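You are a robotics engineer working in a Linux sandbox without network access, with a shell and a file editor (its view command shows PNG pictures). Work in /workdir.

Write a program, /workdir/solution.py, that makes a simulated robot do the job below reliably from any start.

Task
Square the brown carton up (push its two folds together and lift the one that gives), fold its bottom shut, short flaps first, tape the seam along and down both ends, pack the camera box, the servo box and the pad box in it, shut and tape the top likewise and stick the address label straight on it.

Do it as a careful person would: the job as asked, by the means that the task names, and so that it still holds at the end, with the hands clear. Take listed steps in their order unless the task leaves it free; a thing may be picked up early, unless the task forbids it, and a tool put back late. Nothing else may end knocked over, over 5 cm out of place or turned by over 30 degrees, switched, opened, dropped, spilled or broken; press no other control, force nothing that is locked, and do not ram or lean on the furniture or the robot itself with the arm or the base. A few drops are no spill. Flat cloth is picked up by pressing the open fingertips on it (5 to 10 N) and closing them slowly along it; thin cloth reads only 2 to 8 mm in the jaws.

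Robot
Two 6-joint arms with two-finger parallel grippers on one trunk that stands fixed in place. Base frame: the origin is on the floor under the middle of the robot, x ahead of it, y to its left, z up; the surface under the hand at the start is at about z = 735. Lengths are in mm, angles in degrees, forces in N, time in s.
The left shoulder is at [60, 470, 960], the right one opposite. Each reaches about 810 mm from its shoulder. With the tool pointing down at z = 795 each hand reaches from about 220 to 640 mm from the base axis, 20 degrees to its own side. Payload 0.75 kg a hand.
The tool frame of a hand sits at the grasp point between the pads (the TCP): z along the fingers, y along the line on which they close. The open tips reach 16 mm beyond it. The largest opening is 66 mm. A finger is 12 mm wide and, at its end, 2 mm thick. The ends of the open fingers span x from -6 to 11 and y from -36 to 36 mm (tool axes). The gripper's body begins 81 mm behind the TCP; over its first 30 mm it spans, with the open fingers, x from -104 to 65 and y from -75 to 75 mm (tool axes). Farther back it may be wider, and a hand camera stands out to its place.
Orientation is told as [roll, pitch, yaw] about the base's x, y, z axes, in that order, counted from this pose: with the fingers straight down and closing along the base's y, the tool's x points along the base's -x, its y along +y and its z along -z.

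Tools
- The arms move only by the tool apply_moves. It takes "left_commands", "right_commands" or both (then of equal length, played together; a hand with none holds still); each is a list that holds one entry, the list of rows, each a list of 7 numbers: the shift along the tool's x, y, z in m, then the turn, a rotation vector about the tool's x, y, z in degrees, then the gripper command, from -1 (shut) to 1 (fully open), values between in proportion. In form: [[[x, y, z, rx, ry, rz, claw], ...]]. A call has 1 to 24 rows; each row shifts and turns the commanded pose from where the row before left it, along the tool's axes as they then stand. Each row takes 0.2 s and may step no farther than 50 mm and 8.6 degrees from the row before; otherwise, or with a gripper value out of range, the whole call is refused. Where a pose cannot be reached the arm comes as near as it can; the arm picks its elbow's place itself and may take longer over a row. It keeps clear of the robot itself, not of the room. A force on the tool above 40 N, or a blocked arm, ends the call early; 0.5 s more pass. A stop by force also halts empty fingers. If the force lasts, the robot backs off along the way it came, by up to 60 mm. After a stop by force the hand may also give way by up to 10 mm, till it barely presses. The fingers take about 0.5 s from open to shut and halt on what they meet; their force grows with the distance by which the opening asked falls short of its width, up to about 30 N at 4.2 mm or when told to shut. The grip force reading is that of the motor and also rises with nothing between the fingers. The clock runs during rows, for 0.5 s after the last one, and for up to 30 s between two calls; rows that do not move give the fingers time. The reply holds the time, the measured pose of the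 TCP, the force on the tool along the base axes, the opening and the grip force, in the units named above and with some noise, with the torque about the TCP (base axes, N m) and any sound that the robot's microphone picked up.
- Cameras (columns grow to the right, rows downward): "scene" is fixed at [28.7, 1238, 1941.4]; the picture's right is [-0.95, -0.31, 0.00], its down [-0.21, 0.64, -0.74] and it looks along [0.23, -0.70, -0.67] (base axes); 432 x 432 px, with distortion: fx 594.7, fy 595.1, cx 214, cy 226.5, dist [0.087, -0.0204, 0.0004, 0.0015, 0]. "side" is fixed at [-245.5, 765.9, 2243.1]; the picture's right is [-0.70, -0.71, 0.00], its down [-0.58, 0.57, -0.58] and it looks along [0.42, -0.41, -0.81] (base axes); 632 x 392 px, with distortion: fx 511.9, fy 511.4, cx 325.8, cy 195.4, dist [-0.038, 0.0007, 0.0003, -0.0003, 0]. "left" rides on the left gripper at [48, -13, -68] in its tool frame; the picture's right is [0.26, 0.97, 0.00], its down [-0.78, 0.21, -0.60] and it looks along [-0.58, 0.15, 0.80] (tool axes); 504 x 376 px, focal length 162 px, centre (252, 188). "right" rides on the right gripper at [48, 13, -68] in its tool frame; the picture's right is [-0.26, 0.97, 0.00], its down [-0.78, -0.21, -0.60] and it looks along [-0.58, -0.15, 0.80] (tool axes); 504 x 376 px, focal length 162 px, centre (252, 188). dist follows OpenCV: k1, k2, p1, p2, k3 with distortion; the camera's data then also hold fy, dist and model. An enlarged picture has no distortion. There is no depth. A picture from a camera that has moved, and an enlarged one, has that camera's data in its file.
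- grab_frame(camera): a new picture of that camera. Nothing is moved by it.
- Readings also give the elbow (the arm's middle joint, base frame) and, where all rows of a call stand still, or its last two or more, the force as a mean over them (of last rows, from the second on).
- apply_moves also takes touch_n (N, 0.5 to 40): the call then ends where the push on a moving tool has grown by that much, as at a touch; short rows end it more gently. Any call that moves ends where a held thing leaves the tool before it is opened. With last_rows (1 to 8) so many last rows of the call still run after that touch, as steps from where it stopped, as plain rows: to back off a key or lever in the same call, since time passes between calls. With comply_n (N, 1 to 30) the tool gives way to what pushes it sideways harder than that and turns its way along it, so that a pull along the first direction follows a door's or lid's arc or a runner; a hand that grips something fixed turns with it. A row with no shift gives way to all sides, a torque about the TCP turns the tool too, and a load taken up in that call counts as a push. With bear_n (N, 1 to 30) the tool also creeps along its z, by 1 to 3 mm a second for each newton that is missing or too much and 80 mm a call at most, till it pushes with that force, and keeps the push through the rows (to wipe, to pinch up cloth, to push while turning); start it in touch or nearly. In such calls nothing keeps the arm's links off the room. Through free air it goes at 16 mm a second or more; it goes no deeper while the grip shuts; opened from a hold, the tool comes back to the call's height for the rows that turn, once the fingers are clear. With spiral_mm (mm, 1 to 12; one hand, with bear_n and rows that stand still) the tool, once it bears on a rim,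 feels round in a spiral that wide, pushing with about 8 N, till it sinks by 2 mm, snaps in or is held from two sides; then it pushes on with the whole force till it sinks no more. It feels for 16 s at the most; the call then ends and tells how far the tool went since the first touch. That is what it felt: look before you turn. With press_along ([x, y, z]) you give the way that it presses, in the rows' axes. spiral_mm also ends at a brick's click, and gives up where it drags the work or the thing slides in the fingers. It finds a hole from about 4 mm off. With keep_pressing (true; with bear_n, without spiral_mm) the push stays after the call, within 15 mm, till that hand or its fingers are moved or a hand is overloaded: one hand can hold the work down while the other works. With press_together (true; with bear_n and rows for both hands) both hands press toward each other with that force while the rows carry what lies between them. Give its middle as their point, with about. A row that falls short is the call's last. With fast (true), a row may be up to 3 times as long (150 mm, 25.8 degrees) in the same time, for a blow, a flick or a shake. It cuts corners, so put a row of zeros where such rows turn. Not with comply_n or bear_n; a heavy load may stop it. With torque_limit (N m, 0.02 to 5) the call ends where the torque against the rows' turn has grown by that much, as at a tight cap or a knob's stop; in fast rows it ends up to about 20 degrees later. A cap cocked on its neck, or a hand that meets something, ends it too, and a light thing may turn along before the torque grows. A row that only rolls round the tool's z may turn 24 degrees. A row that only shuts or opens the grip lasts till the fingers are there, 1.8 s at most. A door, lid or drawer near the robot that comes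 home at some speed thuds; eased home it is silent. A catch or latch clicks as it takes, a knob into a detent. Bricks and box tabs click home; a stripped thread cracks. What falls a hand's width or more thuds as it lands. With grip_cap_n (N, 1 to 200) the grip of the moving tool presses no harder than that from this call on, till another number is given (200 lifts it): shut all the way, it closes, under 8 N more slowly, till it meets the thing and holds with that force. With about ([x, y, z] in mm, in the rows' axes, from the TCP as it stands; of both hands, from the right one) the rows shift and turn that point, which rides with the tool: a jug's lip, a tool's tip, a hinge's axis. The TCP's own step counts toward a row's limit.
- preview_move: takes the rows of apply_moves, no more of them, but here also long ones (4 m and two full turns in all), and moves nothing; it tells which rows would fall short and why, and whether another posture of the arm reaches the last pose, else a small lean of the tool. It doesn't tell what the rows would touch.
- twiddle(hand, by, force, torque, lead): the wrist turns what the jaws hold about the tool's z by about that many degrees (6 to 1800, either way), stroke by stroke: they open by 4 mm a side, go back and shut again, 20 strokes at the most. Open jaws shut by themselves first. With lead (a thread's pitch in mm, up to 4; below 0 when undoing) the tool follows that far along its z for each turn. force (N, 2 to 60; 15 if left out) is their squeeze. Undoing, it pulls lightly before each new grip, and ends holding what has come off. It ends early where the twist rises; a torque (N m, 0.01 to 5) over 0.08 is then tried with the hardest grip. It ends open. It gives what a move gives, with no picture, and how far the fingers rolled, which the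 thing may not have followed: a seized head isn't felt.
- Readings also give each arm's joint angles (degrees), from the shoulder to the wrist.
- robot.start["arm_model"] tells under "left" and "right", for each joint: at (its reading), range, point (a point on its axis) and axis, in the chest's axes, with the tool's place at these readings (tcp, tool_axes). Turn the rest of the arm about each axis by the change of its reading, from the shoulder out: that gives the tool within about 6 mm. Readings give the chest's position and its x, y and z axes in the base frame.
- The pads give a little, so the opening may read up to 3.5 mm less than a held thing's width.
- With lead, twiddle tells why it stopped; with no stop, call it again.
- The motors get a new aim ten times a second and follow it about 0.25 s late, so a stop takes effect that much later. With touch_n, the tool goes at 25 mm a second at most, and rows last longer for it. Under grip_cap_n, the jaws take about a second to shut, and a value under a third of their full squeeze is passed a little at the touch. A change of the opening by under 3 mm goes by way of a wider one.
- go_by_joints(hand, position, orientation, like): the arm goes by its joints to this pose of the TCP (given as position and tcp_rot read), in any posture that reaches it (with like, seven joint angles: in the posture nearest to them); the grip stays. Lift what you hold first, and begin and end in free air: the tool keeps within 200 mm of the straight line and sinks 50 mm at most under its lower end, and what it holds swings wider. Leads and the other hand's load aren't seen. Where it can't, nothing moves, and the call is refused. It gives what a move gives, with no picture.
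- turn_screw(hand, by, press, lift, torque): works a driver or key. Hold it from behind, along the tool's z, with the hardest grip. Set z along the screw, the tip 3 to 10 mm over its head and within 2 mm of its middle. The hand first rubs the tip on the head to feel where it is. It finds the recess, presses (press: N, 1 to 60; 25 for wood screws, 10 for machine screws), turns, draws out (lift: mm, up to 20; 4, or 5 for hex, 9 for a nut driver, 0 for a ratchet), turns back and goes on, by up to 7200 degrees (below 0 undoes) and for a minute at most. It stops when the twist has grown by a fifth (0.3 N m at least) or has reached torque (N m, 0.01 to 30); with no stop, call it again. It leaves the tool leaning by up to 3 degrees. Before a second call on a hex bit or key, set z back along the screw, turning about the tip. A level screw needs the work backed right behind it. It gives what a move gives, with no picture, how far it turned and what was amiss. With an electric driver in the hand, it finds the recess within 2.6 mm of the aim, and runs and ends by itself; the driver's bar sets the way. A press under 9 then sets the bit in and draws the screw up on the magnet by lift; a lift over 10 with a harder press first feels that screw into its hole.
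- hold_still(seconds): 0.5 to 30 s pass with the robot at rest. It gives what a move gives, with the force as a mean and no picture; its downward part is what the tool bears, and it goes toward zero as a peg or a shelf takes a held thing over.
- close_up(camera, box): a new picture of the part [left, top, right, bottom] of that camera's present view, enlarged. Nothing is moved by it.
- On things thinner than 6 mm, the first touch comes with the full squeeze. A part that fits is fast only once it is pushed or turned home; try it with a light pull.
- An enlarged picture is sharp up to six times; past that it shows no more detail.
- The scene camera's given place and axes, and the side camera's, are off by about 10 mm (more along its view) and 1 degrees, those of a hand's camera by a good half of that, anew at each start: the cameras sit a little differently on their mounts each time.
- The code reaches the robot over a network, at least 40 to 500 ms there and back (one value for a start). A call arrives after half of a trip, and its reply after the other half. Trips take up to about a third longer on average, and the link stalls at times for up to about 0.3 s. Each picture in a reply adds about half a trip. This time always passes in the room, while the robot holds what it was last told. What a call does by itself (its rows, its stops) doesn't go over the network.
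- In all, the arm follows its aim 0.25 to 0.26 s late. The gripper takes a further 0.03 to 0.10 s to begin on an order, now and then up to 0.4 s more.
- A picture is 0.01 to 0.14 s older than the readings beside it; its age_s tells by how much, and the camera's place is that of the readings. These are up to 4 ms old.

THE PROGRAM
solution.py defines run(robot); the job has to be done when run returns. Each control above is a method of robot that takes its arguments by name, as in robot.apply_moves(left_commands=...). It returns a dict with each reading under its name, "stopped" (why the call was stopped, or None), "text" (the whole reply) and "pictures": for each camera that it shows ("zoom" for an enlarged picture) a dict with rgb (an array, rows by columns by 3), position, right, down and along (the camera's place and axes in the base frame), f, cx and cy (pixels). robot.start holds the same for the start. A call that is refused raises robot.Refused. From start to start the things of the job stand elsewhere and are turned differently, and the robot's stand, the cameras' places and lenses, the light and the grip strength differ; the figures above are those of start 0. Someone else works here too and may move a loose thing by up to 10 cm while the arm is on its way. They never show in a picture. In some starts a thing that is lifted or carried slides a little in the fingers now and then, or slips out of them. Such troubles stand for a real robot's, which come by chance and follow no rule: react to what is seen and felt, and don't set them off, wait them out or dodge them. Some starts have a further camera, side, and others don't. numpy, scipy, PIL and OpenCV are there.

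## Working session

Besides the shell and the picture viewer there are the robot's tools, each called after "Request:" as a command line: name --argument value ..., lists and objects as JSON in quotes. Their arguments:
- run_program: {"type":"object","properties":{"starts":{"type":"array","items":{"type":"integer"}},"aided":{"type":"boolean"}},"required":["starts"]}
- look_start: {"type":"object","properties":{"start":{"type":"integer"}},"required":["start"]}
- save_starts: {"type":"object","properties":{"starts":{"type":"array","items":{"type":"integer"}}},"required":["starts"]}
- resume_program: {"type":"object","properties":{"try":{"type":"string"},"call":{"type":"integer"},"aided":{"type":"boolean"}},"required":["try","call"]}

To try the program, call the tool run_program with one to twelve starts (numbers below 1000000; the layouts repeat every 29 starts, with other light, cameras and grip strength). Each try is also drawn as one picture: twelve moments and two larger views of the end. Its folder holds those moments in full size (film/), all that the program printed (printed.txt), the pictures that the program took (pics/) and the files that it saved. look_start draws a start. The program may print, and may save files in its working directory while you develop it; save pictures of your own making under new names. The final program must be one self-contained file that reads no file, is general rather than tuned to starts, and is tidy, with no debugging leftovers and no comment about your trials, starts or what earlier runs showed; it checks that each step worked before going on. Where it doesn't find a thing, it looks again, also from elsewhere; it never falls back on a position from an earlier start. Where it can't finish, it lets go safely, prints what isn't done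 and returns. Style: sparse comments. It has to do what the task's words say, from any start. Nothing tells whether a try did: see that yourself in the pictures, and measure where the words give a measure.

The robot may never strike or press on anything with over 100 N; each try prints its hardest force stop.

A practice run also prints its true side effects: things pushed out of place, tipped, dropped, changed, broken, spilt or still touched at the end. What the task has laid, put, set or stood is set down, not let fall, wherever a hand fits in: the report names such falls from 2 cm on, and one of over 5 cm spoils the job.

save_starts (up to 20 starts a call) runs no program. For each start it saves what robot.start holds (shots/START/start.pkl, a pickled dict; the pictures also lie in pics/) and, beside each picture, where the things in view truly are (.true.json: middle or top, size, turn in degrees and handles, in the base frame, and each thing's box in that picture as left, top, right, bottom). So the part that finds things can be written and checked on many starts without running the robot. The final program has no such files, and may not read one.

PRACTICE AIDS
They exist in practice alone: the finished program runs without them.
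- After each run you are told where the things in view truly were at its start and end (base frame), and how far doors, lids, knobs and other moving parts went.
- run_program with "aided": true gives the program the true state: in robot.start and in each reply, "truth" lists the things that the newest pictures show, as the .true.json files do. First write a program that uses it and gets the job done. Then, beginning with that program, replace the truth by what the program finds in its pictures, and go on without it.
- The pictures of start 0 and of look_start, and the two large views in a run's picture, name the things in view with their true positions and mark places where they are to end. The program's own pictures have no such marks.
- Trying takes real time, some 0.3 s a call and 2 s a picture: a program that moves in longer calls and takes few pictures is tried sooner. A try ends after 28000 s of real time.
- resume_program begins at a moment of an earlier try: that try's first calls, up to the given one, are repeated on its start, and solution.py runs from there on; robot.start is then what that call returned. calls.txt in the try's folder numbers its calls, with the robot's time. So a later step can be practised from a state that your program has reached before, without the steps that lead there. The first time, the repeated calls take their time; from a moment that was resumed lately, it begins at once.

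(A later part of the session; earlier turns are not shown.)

```bash
cd /workdir && cat dev/src/e_plan.py; sed -n 1,330p dev/src/f_job.py
```

```text
# ---------------------------------------------------------------- planning

def lack(value, wanted):
    return np.maximum(wanted - value, 0)


def overreach(poses, limit=588):
    return max(lack(limit, norm(wrist_reach(pose))) for pose in poses)


DRIFT = 9  # how far sliding and folding push the carton to the left


def gripping(gun, up=0):
    return GUN_GRIPPED.pose(RIGHT, gun.R, gun.at(up=up), 40)


def overload(*poses):
    """By how many N m the right shoulder, holding the gun, passes what it lifts with ease."""
    loads = []
    for pose in poses:
        q = postures(pose)[0]
        p, R, axes, pivots = chain(RIGHT, q)
        loads.append(6.3 * levers(RIGHT, q)[1] + torques(axes, pivots, p + 60 * R[:, 0], -GUN_WEIGHT * EZ)[1])
    return lack(10.15, max(loads))


def gun_rests(bench, gun, shifts, turns):
    """Places for the gun near a given one, their costs, and the points that gun and hand take up at each."""
    rests, costs, points = [], [], []
    for far, way, yaw in [(0, 0, 0), *product(shifts, range(-150, -29, 30), turns)]:
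        rest = Frame(*(gun.at() + far * level(way))[:2], gun.yaw + yaw, gun.z)
        rests.append(rest)
        points.append(np.vstack([hand_points(gripping(rest)), edge_points(put(GUN_BODY, rest))]))
        crowding = lack(bench.gap(points[-1], 'carton', 'tape gun', *BOXES).min(), 8) + lack(rest.x, bench.edge + 40)
        costs.append((far > 0) * (4 + .1 * far + .1 * abs(yaw) + 3 * crowding))
    return rests, np.array(costs), np.array(points)


def plan_station(bench, gun):
    """Where the carton is to stand for taping and packing, and where the gun is to rest beside it."""
    rests, costs, points = gun_rests(bench, gun, (20, 36, 60, 85), (0, -10, 10))
    costs += [50 * overload(gripping(rest)) for rest in rests]
    envelope, plans = [upright(block(LONG + 2 * CARD, SHORT + 2 * CARD, 220, 100), 0, 0, -70)], []
    for x, y, slant in product(range(385, 446, 10), range(-70, 21, 10), (-4, -1, 2)):
        high = Frame(x, y, heading(vec(x, y, 0) - shoulder(RIGHT)) - 90 + slant, RIM_BOTTOM_UP)
        low = high._replace(z=RIM_UPRIGHT)
        near_end, far_end = rolling(low, GUN_GRIPPED, *NEAR_END), rolling(low, GUN_GRIPPED, *FAR_END)
        swept = np.vstack([carried_points(far_end, GUN_GRIPPED, GUN_BODY), hand_points(far_end)])
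        beside = costs + 2 * lack(distance(put(envelope, high), points).min(1), 15)
        cost = (50 * overload(near_end, far_end) + .25 * overreach([Pose(LEFT, low.at(31, 10, -60), DOWN)], 594)
                + 2 * lack(x, bench.edge + 72) + lack(bench.gap(swept, 'carton', 'tape gun', *BOXES).min(), 15)
                + .01 * abs(x - 400) + .1 * abs(slant))
        plans.append((cost + beside.min(), high.shifted(0, -DRIFT), rests[beside.argmin()]))
    return min(plans)[1:]


def plan_return(bench, home):
    """Where the gun can be left beside the finished carton, as near as may be to where it lay at first."""
    rests, costs, points = gun_rests(bench, home, (18, 28, 38), (0, -10, 10, 20))
    return rests[np.argmin(costs + 3 * lack(distance(bench.bulk['carton'], points).min(1), 15))]


def squaring_poses(flat):
    middle = flat._replace(z=TABLE + CARD + SHORT / 2)
    return ([stopping(flat, LEFT, 25, -15), stopping(flat, LEFT, 92, -5, 5), lifting(flat, RIGHT, 3).moved(32 * flat.e)]
            + [lifting(flat, RIGHT, angle) for angle in (3, 90)] + [straddling(flat, RIGHT, 0, 92)] + clamping(middle, 36, 0))


def flat_sweep(flat, goal):
    """The room for sliding the flat carton to a goal and for the wall that leans out as it is squared."""
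    leaning_wall = put([upright(block(50, 253, 20, 25), -135, 0, 40)], goal)
    return [part for t in (0, .33, .67, 1) for part in put(KINDS['carton'].bulk, flat.toward(goal, t))] + leaning_wall


def plan_flat(bench, flat):
    """Where the flat carton can be squared; its present place, if that will do."""
    boxes, plans = [part for name in BOXES for part in bench.bulk[name]], []
    for goal in [flat] + [Frame(*place) for place in product(range(370, 471, 20), range(30, 241, 15), (-90, -80))]:
        poses = squaring_poses(goal)
        outline = edge_points(flat_sweep(flat, goal)[1:])
        hands = np.vstack([hand_points(pose) for pose in poses])
        cost = (overreach(poses, 585) + lack(goal.x, bench.edge + 95) + 2 * lack(10, abs(goal.yaw + 84))
                + lack(bench.gap(outline, 'carton', 'robot', *BOXES).min(), 12)
                + lack(bench.gap(hands, 'carton', *BOXES).min(), 12)
                + .15 * lack(distance(boxes, np.vstack([outline, hands])).min(), 15)
                + 3 * (goal != flat) + .02 * norm(goal.at() - flat.at()))
        plans.append((cost, goal))
    return min(plans)[1]


def plan_box(bench, name, place, station, keep_out):
    """The nearest place for a box that is out of the way, in easy reach and can be slid to."""
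    solid = bench.bulk[name][0][0]
    radius, outline = norm(solid.half[:2]), edge_points(put([upright(solid, 0, 0, 0)], place))[::4] - place.at()
    shifts = np.array([ZERO] + [far * level(way) for far, way in product(range(25, 201, 15), range(0, 360, 12))])
    goals = place.at() + shifts
    reach = norm((goals - shoulder(LEFT))[:, :2], axis=1)
    room = [bench.gap((place.at() + t * shifts)[:, None] + outline, name).min(1) for t in (0, .25, .5, .75, 1)]
    cost = (lack(580, reach) + lack(reach, 250) + lack(goals[:, 0], bench.edge + radius)
            + lack(norm((goals - station.at())[:, :2], axis=1), 235)
            + 3 * lack(np.min(room[1:], 0), min(8, room[0][0])))
    if keep_out:
        cost += lack(distance(keep_out, goals[:, None] + outline).min(1), 12)
    cost[1:] += 4 + .04 * norm(shifts[1:], axis=1) + .4 * lack(room[-1][1:], 30) + .3 * lack(555, reach[1:])
    return Frame(*goals[cost.argmin()][:2], place.yaw, place.z)


# ---------------------------------------------------------------- the job

MIDDLE = vec(480, 0, TABLE)
OPEN, TUCKED, SPRUNG, SHUT = (0, 0, 0, 0), (0, 86, 0, 86), (50, 88, 50, 88), (90, 90, 90, 90)
SPREAD = -48, 0, -48, 0
SLIPS = (0, 0), (0, -12), (0, 12), (5, -25), (10, -38), (18, -50)


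class Workplace(Body):
    """Finds things and gets about between them."""

    def __init__(self, robot):
        super().__init__(robot)
        self.bench, self.places, self.held = Bench(), {}, {}
        self.carton, self.shear, self.flaps = None, 2, OPEN
        self.carton_views = []

    def approach(self, *path):
        """Brings a hand to the first pose of a path, in the posture that suits all of it."""
        hand, jaw = path[0].hand, 66 if path[0].jaw is None else path[0].jaw
        if hand in self.held:
            raise Trouble(f'the {hand} hand is not free')
        if jaw < self.arms[hand].jaw:
            self.jaws(hand, jaw)
        self.travel(hand, easiest_posture(path)[1], self.bench.gap)
        if jaw > self.arms[hand].jaw:
            self.jaws(hand, jaw)

    def approach_both(self, *legs):
        for path in zip(*legs):
            self.approach(*path)

    def rest(self, *hands):
        for hand in hands or SIDE:
            self.approach(resting(hand))

    def note(self, name, place):
        self.places[name] = place
        self.bench.bulk[name] = put(KINDS[name].bulk, place)
        return place

    def spot(self, name, views, guess=None):
        """A thing's place, near the guess or else anywhere; None if the views do not show it."""
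        kind = KINDS[name]

        def shape(x, parts=kind.shapes[0]):
            return put(parts, Frame(*x, kind.z))

        if guess is None:
            allowed = self.bench.gap(GRID + (kind.z + 5) * EZ, name, 'unknown') > 5
            guess = search(views, shape, kind.look, kind.yaws, vec(*MIDDLE[:2], kind.z), allowed)
            allowed &= norm(GRID[..., :2] - guess[:2], axis=-1) < 60
            guess = search(views, shape, kind.look, kind.yaws, vec(*guess[:2], kind.z), allowed)
        for parts in kind.shapes:
            x, support = fit(views, lambda x: shape(x, parts), kind.look, guess[:3], (15, 15, 10))
            within = np.vstack([.6 * solid.points @ axes.T + middle for solid, axes, middle in shape(x, parts)])
            if any(kind.look.colour(view.colours(within)).mean() > .15 for view in compress(views, support > .5)):
                return Frame(*x, kind.z)

    def find(self, name, views=None):
        """Looks where the thing was last seen, then all over the table, then from other places."""
        hand, known = KINDS[name].hand, self.places.get(name)
        place = known and self.spot(name, self.look(known.at(), 320 if name == 'carton' else 190, [hand]), known)
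        place = place or self.spot(name, views or self.look(MIDDLE, 750, [hand]))
        for x, y in (340, 340), (300, 500), (440, 200), (300, 150), (480, 440):
            if not place:
                self.approach(lookout(hand, x, y))
                place = self.spot(name, self.look(MIDDLE, 750, [hand]))
        if not place:
            raise Trouble(f'the {name} is nowhere to be seen')
        return self.note(name, place)

    def come_near(self, name, path_to):
        """Hovers at a thing till it is seen to be still there; path_to gives the hand's poses for a place."""
        for _ in range(4):
            place = self.places[name]
            path = path_to(place)
            self.approach(*path)
            if self.find(name).near(place, 10, 8) and norm(self.arms[path[0].hand].goal.p - path[0].p) < 5:
                return self.places[name]
        raise Trouble(f'the {name} does not stay put')

    def fit_carton(self, shape, guesses, spread, height):
        """The best fit from the guesses at the carton's state, of which the first is the likeliest."""
        place, near = self.carton[:3], self.carton._replace(z=height).at()
        for strayed in False, True:
            if strayed:
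                self.approach_both([lookout(hand, 300, 440) for hand in SIDE])
            views = self.look(near, 300)
            if strayed:
                yaws, around = self.carton.yaw + np.arange(-60, 61, 10), norm(GRID - near * (1, 1, 0), axis=-1) < 160
                place = search(views[2:] or views, lambda x: shape(vec(*x, *guesses[0])), CARTON_LOOK, yaws, near, around)
            fits = [fit(views, shape, CARTON_LOOK, (*place, *guess), spread, (28, 16, 8, 4, 2.5)) for guess in guesses]
            scores = [support.sum() - .005 * np.abs(x[3:] - guess).sum() for (x, support), guess in zip(fits, guesses)]
            x, support = fits[np.argmax([scores[0] + .1, *scores[1:]])]
            if np.sort(support)[-2:].mean() > .35:
                self.bench.bulk['carton'], self.carton_views = shape(x), views
                return x
        raise Trouble('the carton is not as it should be')

    def locate_lying(self, *shears):
        x = self.fit_carton(lying_carton, [[shear] for shear in shears], (20, 20, 8, 15), TABLE + 70)
        self.carton, self.shear = Frame(*x[:3]), x[3]
        return self.carton

    def locate(self, *states):
        """The standing carton's rim; states are the flap angles that it may have."""
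        rim = self.carton.z
        x = self.fit_carton(lambda x: standing_carton(x, rim), [(90, *flaps) for flaps in states or [self.flaps]],
                            (15, 15, 6, 1.5, 8, 8, 8, 8), rim - 40)
        self.carton, self.flaps = Frame(*x[:3], rim), x[4:]
        return self.carton

    def review(self):
        """Sees how the carton lies or stands after a mishap."""
        if self.carton.z > TABLE:
            self.locate(self.flaps, OPEN, TUCKED, SPRUNG, SHUT, SPREAD)
            return
        self.locate_lying(self.shear, 2, 45, 90, 135)
        if sin(self.shear) < .4:
            self.find('carton')

    def come_to_carton(self, *paths):
        """Brings each hand to the beginning of its path, and sees that the carton is still where it was."""
        was = self.carton
        parts = placed(self.bench.bulk['carton'], was.R.T, -was.R.T @ was.at())
        for path in paths:
            self.approach(*path)
        x, support = fit(self.look(was._replace(z=TABLE + 90).at(), 300), lambda x: put(parts, Frame(*x, was.z)),
                         CARTON_LOOK, was[:3], (15, 15, 6), (28, 16, 8, 4))
        if support.max() < .3 or not was.near(Frame(*x), 10, 4):
            self.rest()
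            self.review()
            if not self.carton.near(was, 6, 3):
                raise Trouble('the carton has been moved')
            for path in paths:
                self.approach(*path)

    def in_hand(self, hand, parts, look):
        """The grip on the held thing, which may have slid and tilted in the fingers."""
        (name, grip), view, tool = self.held[hand], self.view(hand), self.pose(hand)
        if self.opening(hand) < 12:
            raise Trouble(f'the {name} has slipped out of the fingers')
        fits = [fit([view], lambda x: placed(placed(parts, *grip.slid(*x)), tool.R, tool.p), look,
                    (along, 0, pitch, 0), (6, 3, 6, 3), (12, 8, 4, 2, 1)) for along, pitch in SLIPS]
        x, support = max(fits, key=lambda f: f[1][0] - .003 * abs(f[0][2]))
        if support[0] > .35 and np.abs(x[:3]).max() > 1.2:
            self.held[hand] = name, grip.slid(*x[:3])
        return self.held[hand][1]


class Job(Workplace):
    def __init__(self, robot):
        super().__init__(robot)
        self.station = self.gun_home = self.gun_rest = None
        self.overfold = 134

    def attempt(self, step, *arguments):
        for tries_left in (2, 1, 0):
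            try:
                return step(*arguments)
            except Trouble:
                self.let_go()
                if not tries_left:
                    raise
            if self.carton:
                with suppress(Trouble):
                    self.review()

    def let_go(self):
        """Backs both hands off, sets down what they hold and parks them."""
        actions = self.back_off, self.set_down, self.set_down, self.rest
        for hand, action in [*product(self.held, [self.ease_off]), *product(SIDE, actions)]:
            with suppress(Trouble):
                action(hand)

    def ease_off(self, hand):
        now = self.arms[hand].goal
        self.go(now.moved(-np.clip(2 * now.push, -12, 12)), speed=40)

    def back_off(self, hand):
        if hand not in self.held:
            now = self.arms[hand].goal
            self.go(within_reach(now.moved(45 * EZ - 25 * now.R[:, 2])), speed=80)

    def set_down(self, hand):
        name, _ = self.held.get(hand, (None, None))
        if name == 'label':
            self.lay_label()
        elif name == 'tape gun' and self.opening(hand) > 12:
            self.put_gun()
        elif name in BOXES and self.opening(hand) > 12:
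            self.put_box_back()
        self.forget_load(hand)

    def forget_load(self, hand):
        self.held.pop(hand, None)
        self.arms[hand].weight, self.arms[hand].contact = 0, TIP

    # Getting ready

    def calibrate(self):
        """Fits the errors of arms and cameras to many views of the flat carton."""
        kind = KINDS['carton']

        def shape(x):
            return put(FLAT, Frame(*x))

        for hand in SIDE:
            self.approach(lookout(hand))
        guess = search(self.look(MIDDLE, 750), shape, kind.look, kind.yaws, MIDDLE, GRID[..., 0] < 700)
        target = Frame(*guess).at(SHORT / 2)
        before, views = self.look(target, 300), []
        for hand in SIDE:
            for q in calibration_postures(hand, target, self.bench.gap):
                self.travel(hand, q, self.bench.gap)
                views.append(self.view(hand))
            self.approach(lookout(hand))
        views = before + views + self.look(target, 300)
        self.rig.values[:] = 0
        x, support = fit(views, shape, kind.look, guess, (30, 30, 8), (55, 40, 25, 12, 6, 3, 2), self.rig)
        if np.median(support) < .4 or np.abs(support[:len(before)] - support[-len(before):]).max() > .3:
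            self.rig.values[:] = 0
            raise Trouble('the views of the carton disagree')
        self.note('carton', Frame(*x))
        return views

    def survey(self):
        self.bench, self.places = Bench(), {}
        views = self.calibrate()
        overview = self.look(MIDDLE, 750)
        for name in 'tape gun', 'label', *BOXES:
            self.find(name, overview)
        self.bench.map(views + overview)
        self.gun_home = self.places['tape gun']
        self.station, self.gun_rest = plan_station(self.bench, self.gun_home)

    def nudge_gun(self):
        if self.places['tape gun'].near(self.gun_rest, 10, 6):
            return
        self.grip_gun()
        self.go(self.arms[RIGHT].goal.moved(20 * EZ), gripping(self.gun_rest, 20).opened(0), speed=50)
        self.put_gun()
        self.approach(lookout(RIGHT))

    def slide_box(self, name, keep_out=()):
        """Draws a box out of the way and into reach, with the fingertips on its top."""
        top = BOXES[name][2] / 2

        def press(place, up, force=0):
            return pressing(LEFT, place.at(up=top + up) - 7 * way, force, 26)

        for _ in range(5):
            place = self.places[name]
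            goal = plan_box(self.bench, name, place, self.station, keep_out)
            if goal.near(place, 1, 1):
                return
            way = unit(goal.at() - place.at())
            self.approach(press(place, 60), press(place, 0), press(goal, 0))
            if self.find(name).near(place, 8, 10):
                self.go(press(place, 8))
                self.go(press(place, 1), press(place, -1, 4), speed=30)
                self.go(press(goal, -1, 4), speed=60)
                self.go(press(goal, 3), press(goal, 70), speed=80)
                self.note(name, goal)
                self.jaws(LEFT, 66)
                self.find(name)

    def make_room(self):
        """Moves the boxes and the flat carton to where the work needs them."""
        for _ in range(4):
            flat = self.places['carton']
            goal = plan_flat(self.bench, flat)
            hands = [part for pose in squaring_poses(goal) for part in placed(GRIPPER + FINGERS, pose.R, pose.p)]
            for name in sorted(BOXES, key=lambda name: -self.places[name].y):
                self.slide_box(name, flat_sweep(flat, goal) + hands)
            if flat.near(goal, 10, 4):
                break
            self.approach_both(dragging(flat, 70), dragging(flat, 0), dragging(goal, 0))
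            if self.find('carton').near(flat, 10, 4):
                self.go(dragging(flat, 12))
                self.go(dragging(flat, 2), dragging(flat, -1, 6), speed=30)
                self.go(*[dragging(flat.toward(goal, t), -1, 6) for t in (.25, .5, .75, 1)], speed=60)
                self.go(dragging(goal, 3), dragging(goal, 80), speed=80)
                self.note('carton', goal)
            self.rest()
            self.find('carton')
        self.carton = self.places['carton']

    # Making the carton up

    def pry(self, hand):
        """Pushes the folds together and, if the one on this hand's side gives, lifts it."""
        self.make_room()
        flat, stop = self.carton if hand == RIGHT else self.carton.shifted(SHORT, 0, 180), OTHER[hand]
        apart = [stopping(flat, stop, 0, -18), lifting(flat, hand, 2.5).moved(30 * flat.e)]
        above = [pose.moved(55 * EZ) for pose in apart]
        squeeze = [[stopping(flat, stop, 0, 7), lifting(flat, hand, angle)] for angle in (2.5, 2.5, 7, 11, 15, 20, 25)]
        rise = [[stopping(flat, stop, angle), lifting(flat, hand, angle)] for angle in range(30, 96, 5)]
        self.approach_both(above, apart, rise[-1])
        if not self.find('carton').near(self.carton, 5, 2):
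            return
        self.go([pose.moved(10 * EZ) for pose in apart], speed=60)
        self.trim(*SIDE)
        self.go(apart, *squeeze, speed=28)
        x, support = fit(self.look(flat.at(75, 0, 30), 300), lying_carton, CARTON_LOOK, (*flat[:3], 22), (4, 4, 2, 15))
        if x[3] < 12 or support.max() < .4:
            self.go(*squeeze[:1:-1], apart, above, speed=60)
            self.rest()
            self.find('carton')
            return
        self.go(*rise, speed=80)
        self.carton = flat._replace(yaw=self.carton.yaw)
        self.wait(4)
        self.go(*rise[:3:-1], [stopping(flat, stop, 50, -20), lifting(flat, hand, 35)], speed=80)
        self.go([above[0], lifting(flat, hand, 35).moved(50 * flat.e)])
        self.rest()
        self.locate_lying(90 + 45 * SIDE[hand], 90 + 65 * SIDE[hand], 90 + 88 * SIDE[hand])

    def bend_past_square(self):
        """Bends the open tube so far that it springs back to square."""
        hand = RIGHT if self.shear < 90 else LEFT
        flat, stop, start = self.carton.shifted(0, 0, 180 * (hand == LEFT)), OTHER[hand], 90 - abs(self.shear - 90)
        slant = easiest((0, -.2, .2, .7), lambda slant: [[straddling(flat, hand, slant, a)] for a in (start - 8, 70, 92)])
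        apart = [stopping(flat, stop, start, -22, 5), straddling(flat, hand, slant, start, off=45).opened(40)]
        rise = [[stopping(flat, stop, angle, -5, 5), straddling(flat, hand, slant, angle, min(12, 1.7 * i))]
                for i, angle in enumerate(np.linspace(start, 92, 10))]
        over = [shearing(flat, stop, angle, 0, force) for angle, force in np.linspace((92, 12), (self.overfold, 5), 9)]
        away = rise[-1][0].moved(25 * EZ - 60 * flat.e)
        self.come_to_carton([apart[0].moved(50 * EZ), apart[0], rise[-1][0], away, over[0], over[-1]],
```

```bash
cd /workdir && sed -n 330,805p dev/src/f_job.py; cat dev/src/g_run.py
```

```text
        self.come_to_carton([apart[0].moved(50 * EZ), apart[0], rise[-1][0], away, over[0], over[-1]],
                            [apart[1].moved(20 * EZ), apart[1], rise[-1][1]])
        self.go([apart[0].moved(8 * EZ), apart[1]], speed=80)
        self.trim(stop)
        self.go(apart, [rise[0][0], rise[0][1].opened(40)], rise[0], *rise, speed=60)
        self.go(away, away.moved(150 * EZ), shearing(flat, stop, 92, 30), shearing(flat, stop, 92, 10))
        self.go(shearing(flat, stop, 92, 1), over[0], speed=30)
        self.go(straddling(flat, hand, slant, 92))
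        self.jaws(hand, 66)
        self.go(straddling(flat, hand, slant, 92, off=70).opened(66), speed=80)
        self.go(*over, speed=60)
        self.wait(8)
        self.go(*[shearing(flat, stop, angle, up) for angle, up in np.linspace((self.overfold, 0), (100, 12), 7)], speed=50)
        self.go(shearing(flat, stop, 100, 70))
        self.rest()
        self.locate_lying(90, 70, 110, self.shear)
        self.overfold = np.clip(self.overfold + (self.shear - 90) * SIDE[hand], 120, 150)

    def square(self):
        for hand in RIGHT, RIGHT, RIGHT, LEFT, RIGHT, LEFT, RIGHT, LEFT:
            if abs(self.shear - 90) < 5:
                return
            if sin(self.shear) < .4:
                self.pry(hand)
            else:
                self.bend_past_square()
        raise Trouble('the carton does not stay square')

    def check_squeeze(self):
        """Hands that have lost the carton between them come closer than they are meant to."""
        spans = [norm(left.p - right.p) for left, right in (map(self.pose, SIDE), (arm.goal for arm in self.arms.values()))]
        if spans[0] < spans[1] - 5:
            raise Trouble('the carton is not firm between the hands')

    def tip_over(self):
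        middle = self.carton.shifted(SHORT / 2 * cos(self.shear))._replace(z=TABLE + CARD + SHORT / 2)
        goal = Frame(max(self.station.x, self.bench.edge + 90), self.station.y + 30, -90, RIM_BOTTOM_UP)
        high, down = goal._replace(z=TABLE + 172), goal._replace(z=goal.z - 51)

        def clamp(frame, roll, up=0):
            return clamping(frame._replace(z=frame.z + up), roll, -3, 10)

        carry = [clamp(middle, 36, 65)] + [clamp(high, roll) for roll in (26, 6, -14, -34, -54)]
        self.come_to_carton(*zip(clamping(middle._replace(z=middle.z + 50), 36, 50), clamping(middle, 36, 25), *carry))
        self.go(clamping(middle, 36, 25), clamping(middle, 36, 8))
        self.trim(*SIDE)
        self.go(clamping(middle, 36, 0), clamp(middle, 36), clamp(middle, 36, 15), speed=30)
        self.check_squeeze()
        self.go(*carry, speed=100)
        self.carton, self.flaps = goal, OPEN
        self.go(clamp(down, -54), speed=50)
        self.go(clamping(down, -54, 0), clamping(down, -54, 15), speed=40)
        self.go(clamping(down._replace(z=down.z + 80), -30, 100))
        self.rest()

    def stand_up(self):
        """Tips the tube over so that its bottom flaps point up."""
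        if self.carton.z == TABLE:
            self.locate_lying(90, 65, 115)
            self.square()
            self.tip_over()
        self.locate()

    def fold_short_flaps(self):
        """Bends each in while the other hand backs the carton, then both well past level, so that they stay down."""
        if self.carton.z == RIM_UPRIGHT:
            self.go_to_station(20, 7)
        rim, before = self.carton, self.flaps

        def both(*at):
            return [tucking(rim, hand, *at) for hand in SIDE]

        deep = [both(*at) for at in ((33, 0), (24, -22), (18, -34), (12, -42))]
        self.come_to_carton(*zip(both(-42, 95, 22), both(-25, -8, 22), both(10, 50, 22), *deep))
        for hand in RIGHT, LEFT:
            backing = [tucking(rim, OTHER[hand], *at, 22) for at in ((-30, 60), (-25, -8), (-6, -8))]
            self.go([tucking(rim, hand, -30, 55, 22), backing[0]], *backing[1:], speed=80)
            self.go(*[tucking(rim, hand, *at) for at in ((10, 50, 22), (32, 25), (33, 0))], speed=50)
            self.go([tucking(rim, hand, 15, 70, 22), backing[1]], [tucking(rim, hand, -30, 70, 22), backing[0]], speed=100)
        self.go(both(0, 70), both(33, 50), deep[0], speed=80)
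        self.go(*deep[1:], speed=40)
        self.wait(8)
        self.go(both(30, -5), both(20, 95), speed=100)
        self.rest()
        self.locate((before[0], 86, before[2], 86), (before[0], 15, before[2], 86), (before[0], 86, before[2], 15), before)
        if min(self.flaps[1::2]) < 55:
            raise Trouble('a short flap still stands')

    def go_to_station(self, mm=10, degrees=4):
        """Slides and turns the carton by a long flap."""
        goal = self.station._replace(z=self.carton.z)
        for _ in range(3):
            rim, flap = self.carton, self.flaps[2]
            if flap > 25 or rim.near(goal, mm, degrees) and rim.x > min(goal.x - 6, self.bench.edge + 62):
                return
            way = [pinching(rim.toward(goal, t), flap, 2, 0) for t in np.linspace(0, 1, 8)]
            self.come_to_carton([pinching(rim, flap, 70, 44), *way])
            self.go(pinching(rim, flap, 0, 44), speed=80)
            self.jaws(LEFT, 0)
            self.go(*way, speed=80)
            self.jaws(LEFT, 40)
            self.go(pinching(goal, flap, 70, 40))
            self.carton = goal
            self.rest(LEFT)
            self.locate()
        if not self.carton.near(goal, 25, 8):
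            raise Trouble('the carton cannot be moved into place')

    def fold_long_flaps(self):
        self.go_to_station(20, 7)
        rim, before = self.carton, self.flaps
        start = min(*before[::2], 0) - 25
        above = [pose.moved(60 * EZ) for pose in folding(rim, start, 92)]
        self.come_to_carton(*zip(above, folding(rim, start, 65), folding(rim, 94)))
        self.go(folding(rim, start, 90), folding(rim, start + 5, 65), speed=80)
        self.go(*[folding(rim, angle) for angle in np.linspace(start + 15, 94, 12)], speed=60)
        self.wait(5)
        self.go(folding(rim, 60), folding(rim, 0, 80), speed=100)
        self.rest()
        self.locate(SPRUNG, (0, 86, 0, 86), before)
        if min(self.flaps[::2]) < 30:
            raise Trouble('a long flap does not stay folded')

    def flip(self):
        rim = self.carton
        middle = rim._replace(z=rim.z - 56.5)
        high, down = self.station._replace(yaw=rim.yaw, z=TABLE + 185), self.station._replace(yaw=rim.yaw, z=TABLE + 56)

        def pinch(frame, roll, tilt, up=0):
            return flipping(frame._replace(z=frame.z + up), roll, tilt, -1, 10)

        above = flipping(middle._replace(z=middle.z + 60), 0, 30, 45)
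        carry = [pinch(middle, 0, 36, 20), *[pinch(high, roll, 12 * cos(roll)) for roll in range(0, 181, 15)]]
        carry += [pinch(down, 180, -30, 24)]
        self.come_to_carton(*zip(above, pinch(middle, 0, 38), *carry))
        self.go(flipping(middle, 0, 38, 18), flipping(middle, 0, 38, 6))
        self.go(flipping(middle, 0, 38, 0), pinch(middle, 0, 38), speed=30)
        self.go(*carry, speed=100)
        self.carton, self.flaps = down._replace(z=RIM_UPRIGHT), OPEN
        self.go(pinch(down, 180, -32), speed=30)
        self.go(flipping(down._replace(z=down.z + 2), 180, -32, 3), flipping(down._replace(z=down.z + 9), 180, -32, 25), speed=40)
        self.go(flipping(down._replace(z=down.z + 110), 180, -15, 60))
        self.rest()

    def is_bottom_up(self):
        """The outline is the same either way up, but only the bottom has tape across it."""
        top = self.locate()._replace(z=RIM_BOTTOM_UP)
        taped = np.median(self.tape_contrasts(top)[:3]) > .04
        if taped != (self.carton.z == RIM_BOTTOM_UP):
            self.carton = top if taped else top._replace(z=RIM_UPRIGHT)
            self.locate(SHUT if taped else OPEN)
        return taped

    def turn_over(self):
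        if self.is_bottom_up():
            self.flip()
            if self.is_bottom_up():
                raise Trouble('the carton has not turned over')

    # Taping

    def grip_gun(self):
        gun = self.come_near('tape gun', lambda gun: [gripping(gun, 90), gripping(gun), gripping(gun, 180)])
        self.go(gripping(gun, 30), speed=100)
        self.trim(RIGHT)
        self.go(gripping(gun), speed=60)
        if not 17 < self.jaws(RIGHT, 0) < 26:
            self.jaws(RIGHT, 40)
            raise Trouble('the handle is not between the fingers')
        self.held[RIGHT] = 'tape gun', GUN_GRIPPED
        self.arms[RIGHT].weight = GUN_WEIGHT

    def gun_grip(self):
        grip = self.in_hand(RIGHT, GUN_RED, HELD_GUN_LOOK)
        self.arms[RIGHT].contact = grip.p + grip.R @ GUN_ROLLER
        return grip

    def lower_gun(self):
        """Sets the gun down; if it sags, the table turns it back in the fingers."""
        rest, grip = self.gun_rest, self.held[RIGHT][1]
        down = laying_down(rest, grip, 0)
        self.go(laying_down(rest, grip, 1, 30), laying_down(rest, grip, 1, 10))
        self.go(*[laying_down(rest, grip, share) for share in (1, .75, .5, .25)], down.moved(-3 * EZ), speed=40)
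        self.forget_load(RIGHT)
        self.go(down.moved(-EZ), speed=25)
        self.jaws(RIGHT, 40)
        self.note('tape gun', rest)
        self.go(down.moved(130 * EZ))

    def right_gun(self):
        """Points the hand more and more upward, till the gun's own weight has turned it back in the fingers."""
        ready = self.arms[RIGHT].q
        for tilt in range(24, 81, 8):
            if sag(self.gun_grip()) < 8:
                break
            self.swing(RIGHT, np.r_[WRIST_OVER[:3], 0, -10 - tilt, 0])
            self.wait(1.5)
        self.swing(RIGHT, ready)

    def take_gun(self):
        """Stands the gun up beyond the carton; if it stays askew in the fingers, it is laid down and gripped anew."""
        stations = (170, 70, 0), FAR_END, (125, 12, 0), (0, 12, 12), (-125, 12, 58), NEAR_END
        _, ready = easiest_posture([rolling(self.carton, GUN_GRIPPED, *at) for at in stations])
        for _ in range(3):
            self.grip_gun()
            self.go(self.arms[RIGHT].goal.moved(180 * EZ))
            self.swing(RIGHT, WRIST_OVER, ready)
            if sag(self.gun_grip()) > 8:
                self.right_gun()
            if abs(sag(self.gun_grip())) < 13:
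                return
            self.put_gun()
        raise Trouble('the gun does not stay firm in the fingers')

    def put_gun(self):
        rim, hand = self.carton, self.arms[RIGHT].goal
        if hand.R[2, 2] > -.8:
            along = (hand.p + hand.R @ (GUN_GRIPPED.p + GUN_GRIPPED.R @ GUN_ROLLER) - rim.at()) @ rim.e
            self.go(*[rolling(rim, GUN_GRIPPED, at, 70, 0) for at in (np.clip(1.3 * along, -180, 170), 170)], speed=120)
            self.swing(RIGHT, WRIST_OVER, postures(gripping(self.gun_rest, 180))[0])
        self.gun_grip()
        self.lower_gun()

    def roll(self, *stations, push=ZERO, twist=0, deeper=ZERO, speed=25):
        """Moves the roller through (along, up, lean) stations, and tells whether tape was heard to run."""
        poses, rips = [rolling(self.carton, self.held[RIGHT][1], *at, push, twist) for at in stations], self.heard.count('rip')
        self.go(*[pose._replace(p=pose.p + deeper) for pose in poses], speed=speed)
        return self.heard.count('rip') > rips

    def lay_on_wall(self, along, heights, lean, force, twist):
        """Rolls over an end wall till the tape takes. The weaker the grip, the farther the wrist has to twist."""
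        stations, sign = [(along, up, lean) for up in np.linspace(*heights, 7)], -np.sign(along)
        inward, twist = sign * self.carton.e, twist + lack(self.reply['right_gripper_force'], 33)
        for extra in 0, 3, 6:
            bearing = dict(push=force * inward, twist=sign * (twist + extra), deeper=extra * inward)
            self.roll(stations[0], deeper=-min(extra, 3) * inward)
            self.roll(stations[0], **bearing)
            if self.roll(*stations[1:], **bearing):
                return
        raise Trouble('the tape does not take')

    def lay_on_seam(self, *stations, speed=40):
        ran = self.roll(*[(along, 10, lean) for along, lean in stations], push=-8 * EZ, speed=speed)
        if not ran or 'snap' in self.heard:
            raise Trouble('the tape does not run unbroken along the seam')

    def tape_far_end(self):
        _, low, lean = FAR_END
        self.roll((160, 40, -5), FAR_END, speed=150)
        self.gun_grip()
        self.roll((135, low, lean), speed=50)
        self.lay_on_wall(125, (low, -7), lean, 5.5, 5)
        self.heard.clear()
        self.roll((127, -7, lean))
        self.roll((127, 18, -20), (105, 18, 0), speed=40)

    def tape_seam(self):
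        rim = self.carton
        self.gun_grip()
        self.roll((105, 12, 0))
        self.lay_on_seam((105, 0), (85, 4), (65, 8), speed=25)
        self.go(holding(rim, 0), holding(rim, 40).moved(-15 * rim.e), speed=60)
        self.go(steadying(rim, 60).moved(70 * rim.w - 40 * rim.e))
        for stretch in ((65, 8), (20, 11)), ((20, 11), (-30, 14)), ((-30, 14), (-70, 19)):
            self.lay_on_seam(*stretch)
        self.go(steadying(rim, 30), steadying(rim, 0), steadying(rim, -2, 15), speed=80)
        self.lay_on_seam((-70, 19), (-105, 25))

    def tape_near_end(self):
        """Rolls the tape down the near wall and draws it over the blade."""
        along, low, lean = NEAR_END
        self.roll((-108, 14, 30), (-130, 14, 50), (-130, -16, lean), speed=40)
        self.gun_grip()
        self.lay_on_wall(along, (-16, low), lean, 5, 7)
        self.roll((-132, low, lean), speed=40)
        for station in CUTTING:
            self.roll(station, speed=60)
            if 'snap' in self.heard[-1:]:
                return
        raise Trouble('the tape is not cut')

    def tape_contrasts(self, rim):
        """How far the tape's hue stands out from the card, thrice along the seam and at both ends."""
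        patches = [(rim.at(along, 0, CARD), EZ) for along in (-75, 0, 75)]
        patches += [(rim.at(end * (END + CARD / 2), 0, -25), end * rim.e) for end in (-1, 1)]
        return [max(strip_contrast(view, *patch, rim.w) for view in self.carton_views) for patch in patches]

    def is_taped(self):
        self.approach(inspecting(self.carton))
        rim = self.locate(SHUT, SPRUNG)
        return min(self.flaps[::2]) > 78 and min(self.tape_contrasts(rim)) > .02

    def tape(self, last):
        rim = self.locate(self.flaps, SPRUNG, SHUT)
        if min(self.flaps[::2]) > 70 and self.is_taped():
            return
        if rim.x < self.bench.edge + 45:
            raise Trouble('the carton is too near the edge to be pressed on')
        self.take_gun()
        self.approach(holding(rim, 90), holding(rim, 0))
        self.go(holding(rim, 10), speed=60)
        self.go(holding(rim, -1, 19), speed=30)
        self.tape_far_end()
        self.tape_seam()
        self.tape_near_end()
        self.go(steadying(rim, 0), steadying(rim, 60).moved(60 * rim.w))
        self.rest(LEFT)
        if last:
            self.bench.bulk['carton'] = standing_carton(vec(*rim[:3], 90, *SHUT), rim.z)
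            self.gun_rest = plan_return(self.bench, self.gun_home)
        self.put_gun()
        if not self.is_taped():
            raise Trouble('the tape does not run along the seam and down both ends')

    # Packing

    def spread_long_flaps(self):
        rim = self.carton
        self.come_to_carton(*zip(spreading(rim, 8, 130), spreading(rim, 10), spreading(rim, -90)))
        self.go(spreading(rim, 9, 90), spreading(rim, 10), speed=100)
        self.go(*[spreading(rim, angle) for angle in range(-10, -91, -10)], speed=60)
        self.wait(5)
        self.go(spreading(rim, -55), spreading(rim, -28, 60), spreading(rim, 0, 110), speed=100)
        self.rest()
        self.locate(SPREAD, OPEN)
        if max(self.flaps[::2]) > -25:
            raise Trouble('a long flap does not stay open')

    def plan_pick(self, name, place):
        """The grip and the hand's poses, from above the box to its seat."""
        width, plans = BOXES[name][1], []
        for grip, yaw in product(box_grips(name), (0, 180)):
            R, jaw = turn(yaw * EZ) @ place.R, min(66, width + 18)
            above, down, lifted = (within_reach(grip.pose(LEFT, R, place.at(up=up), jaw), limit=596) for up in (65, 0, 190))
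            path = [above, down, lifted, *packing(self.carton, name, grip, width)]
            room = self.bench.gap(hand_points(down), name).min()
            present = norm(turn_between(self.arms[LEFT].goal.R, above.R)) < 15
            plans.append((min(easiest_posture(path)[0], 20) - lack(room, 8) + 15 * present, grip, path))
        return max(plans, key=lambda plan: plan[0])[1:]

    def put_box_back(self):
        name, grip = self.held[LEFT]
        place, now = self.places[name], self.arms[LEFT].goal
        over, down = (within_reach(grip.pose(LEFT, place.R, place.at(up=up)), limit=596) for up in (190, 0))
        self.go(within_reach(now.moved((over.p - now.p) * EZ)), over, down.moved(20 * EZ))
        self.go(down, speed=30)
        self.forget_load(LEFT)
        self.note(name, place)
        self.jaws(LEFT, 66)
        self.go(down.moved(80 * EZ))

    def grip_box(self, name):
        """Grips a box, which may have fallen on its edge; returns the hand's pose above and the box's shape."""
        self.find(name)
        self.slide_box(name)
        place = self.come_near(name, lambda place: self.plan_pick(name, place)[1])
        grip, (_, down, lifted, *_) = self.plan_pick(name, place)
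        self.go(down.moved(25 * EZ), speed=100)
        self.trim(LEFT)
        self.go(down, speed=50)
        misses = np.abs(vec(*BOXES[name][1:]) - 1.5 - self.jaws(LEFT, 0))
        if misses.min() > 5:
            self.jaws(LEFT, down.jaw)
            raise Trouble(f'the {name} is not between the fingers')
        self.held[LEFT], self.places[name] = (name, grip), place._replace(yaw=heading((down.R @ grip.R)[:, 0]))
        del self.bench.bulk[name]
        return lifted.opened(0), KINDS[name].shapes[misses.argmin()]

    def is_packed(self, name):
        """Looks down into the carton for the box's colour."""
        rim = self.carton
        floor = vec(*[rim.at(*at, FLOOR + 32 - rim.z) for at in product(range(-100, 101, 5), range(-65, 66, 5))])
        share = KINDS[name].look.colour(self.view(LEFT).colours(floor)).mean()
        self.rest(LEFT)
        return share > .005

    def pack(self, name):
        rim, look = self.locate(), KINDS[name].look
        if name not in self.bench.bulk:
            self.approach(peering(rim))
            if self.is_packed(name):
                return
        lifted, parts = self.grip_box(name)
        width = 2 * parts[0][0].half[1]
        way = packing(rim, name, self.held[LEFT][1], width)
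        self.go(lifted, *way[:2])
        self.go(way[2], speed=80)
        way = packing(rim, name, self.in_hand(LEFT, parts, look._replace(outside=neither(look.inside, black))), width)
        self.go(way[3], speed=60)
        self.trim(LEFT)
        self.go(way[4], speed=40)
        self.jaws(LEFT, width + 5)
        self.forget_load(LEFT)
        self.go(*way[3:1:-1], way[1].opened(66), speed=100)
        if not self.is_packed(name):
            raise Trouble(f'the {name} is not in the carton')

    # The label

    def take_label(self):
        """Peels the label off its feeder by its free edge."""
        def way(label, roll):
            return peeling(label, roll) + [label_pinch(label_seat(self.carton), roll, *at) for at in LAYING]

        label = self.find('label')
        roll = easiest((0, 180), lambda roll: [[pose] for pose in way(label, roll)])
        label = self.come_near('label', lambda label: way(label, roll))
        _, before, pinch, *away = peeling(label, roll)
        self.go(before)
        self.trim(RIGHT)
        self.go(pinch, speed=40)
        self.jaws(RIGHT, 0)
        self.go(*away[:2], speed=40)
        self.held[RIGHT] = 'label', roll
        self.go(away[2], label_pinch(label_seat(self.carton), roll, *LAYING[0]))
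        if self.spot('label', self.look(label.at(), 150, [RIGHT]), label):
            self.forget_load(RIGHT)
            raise Trouble('the label has stayed on its feeder')

    def lay_label(self):
        """Lays the label down, the far edge first, and pins it while the fingers come away from its glue."""
        rim, pin = self.carton, (LABEL_SEAT[0] + 34, LABEL_SEAT[1] + 8)
        way = [label_pinch(label_seat(rim), self.held[RIGHT][1], *at) for at in LAYING]
        self.forget_load(RIGHT)
        self.go(way[1])
        self.go(*way[2:6], speed=30)
        self.approach(dabbing(rim, pin[0] + 20, 40, 60), dabbing(rim, *pin, 0))
        self.go(dabbing(rim, *pin, 14), speed=100)
        self.go(dabbing(rim, *pin, 2), dabbing(rim, *pin, -1, 13), speed=40)
        self.go(*way[6:-1], speed=30)
        self.go(way[-1], speed=80)
        self.go(dabbing(rim, *pin, 14), dabbing(rim, pin[0] + 20, 40, 60), speed=80)
        self.rest()

    def label_on(self, rim):
        """The label's place along and across the carton's top and its skew; None if it is not there."""
        top, views = rim._replace(z=rim.z + CARD), self.look(rim.at(), 170)
        fits = [fit(views, lambda x: put(LABEL, top.shifted(*x)), LABEL_LOOK, (along, LABEL_SEAT[1], 0), (15, 10, 8),
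                    (24, 12, 6, 3)) for along in LABEL_SEAT[0] + vec(0, -30, 30)]
        x, support = max(fits, key=lambda f: f[1].sum())
        return x if support.max() > .45 else None

    def stick_label(self):
        rim = self.locate(SHUT)
        if self.label_on(rim) is None:
            self.take_label()
            self.lay_label()
            rim = self.locate(SHUT)
        place = self.label_on(rim)
        if place is not None:
            spots = [place[:2] + (along, across) for along in (42, 21, 0, -21, -42) for across in (0, 27, -27)]
            self.approach(dabbing(rim, *spots[0], 70), *[dabbing(rim, *spot, 0) for spot in spots[2::6]])
            self.dab(rim, *spots)
            self.go(self.arms[LEFT].goal.moved(15 * EZ), dabbing(rim, 30, 60, 80))
            self.rest(LEFT)
            place = self.label_on(self.locate(SHUT))
        if place is None or abs(place[2]) > 6:
            raise Trouble('the label does not lie straight on the top')

    def dab(self, rim, *spots):
        """Presses each spot, and stays on the last."""
        legs = [pose for spot in spots for pose in (dabbing(rim, *spot, 12), dabbing(rim, *spot, 2), dabbing(rim, *spot, -1, 8),
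                                                   dabbing(rim, *spot, -1, 8), dabbing(rim, *spot, 2), dabbing(rim, *spot, 12))]
        self.go(self.arms[LEFT].goal.moved(12 * EZ), *legs[:-2], speed=50)

    def steps(self):
        return [('survey the bench', self.survey), ('make room for the carton', self.nudge_gun), ('lay the carton ready', self.make_room),
                ('square the carton', self.square), ('stand it bottom up', self.stand_up),
                ('fold the short bottom flaps', self.fold_short_flaps), ('move it beside the gun', self.go_to_station),
                ('fold the long bottom flaps', self.fold_long_flaps), ('tape the bottom', self.tape, False),
                ('turn it upright', self.turn_over), ('line it up', self.go_to_station), ('open the top', self.spread_long_flaps),
                *[(f'pack the {name}', self.pack, name) for name in BOXES],
                ('fold the short top flaps', self.fold_short_flaps), ('fold the long top flaps', self.fold_long_flaps),
                ('tape the top', self.tape, True), ('stick the label on', self.stick_label)]


def run(robot):
    job = Job(robot)
    steps = job.steps()
    for i, (_, *step) in enumerate(steps):
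        try:
            job.attempt(*step)
        except Trouble as trouble:
            print(f'Stopped, as {trouble}. Not done: ' + '; '.join(name for name, *_ in steps[i:]) + '.')
            return
    print('The carton is packed, taped and labelled.')
```

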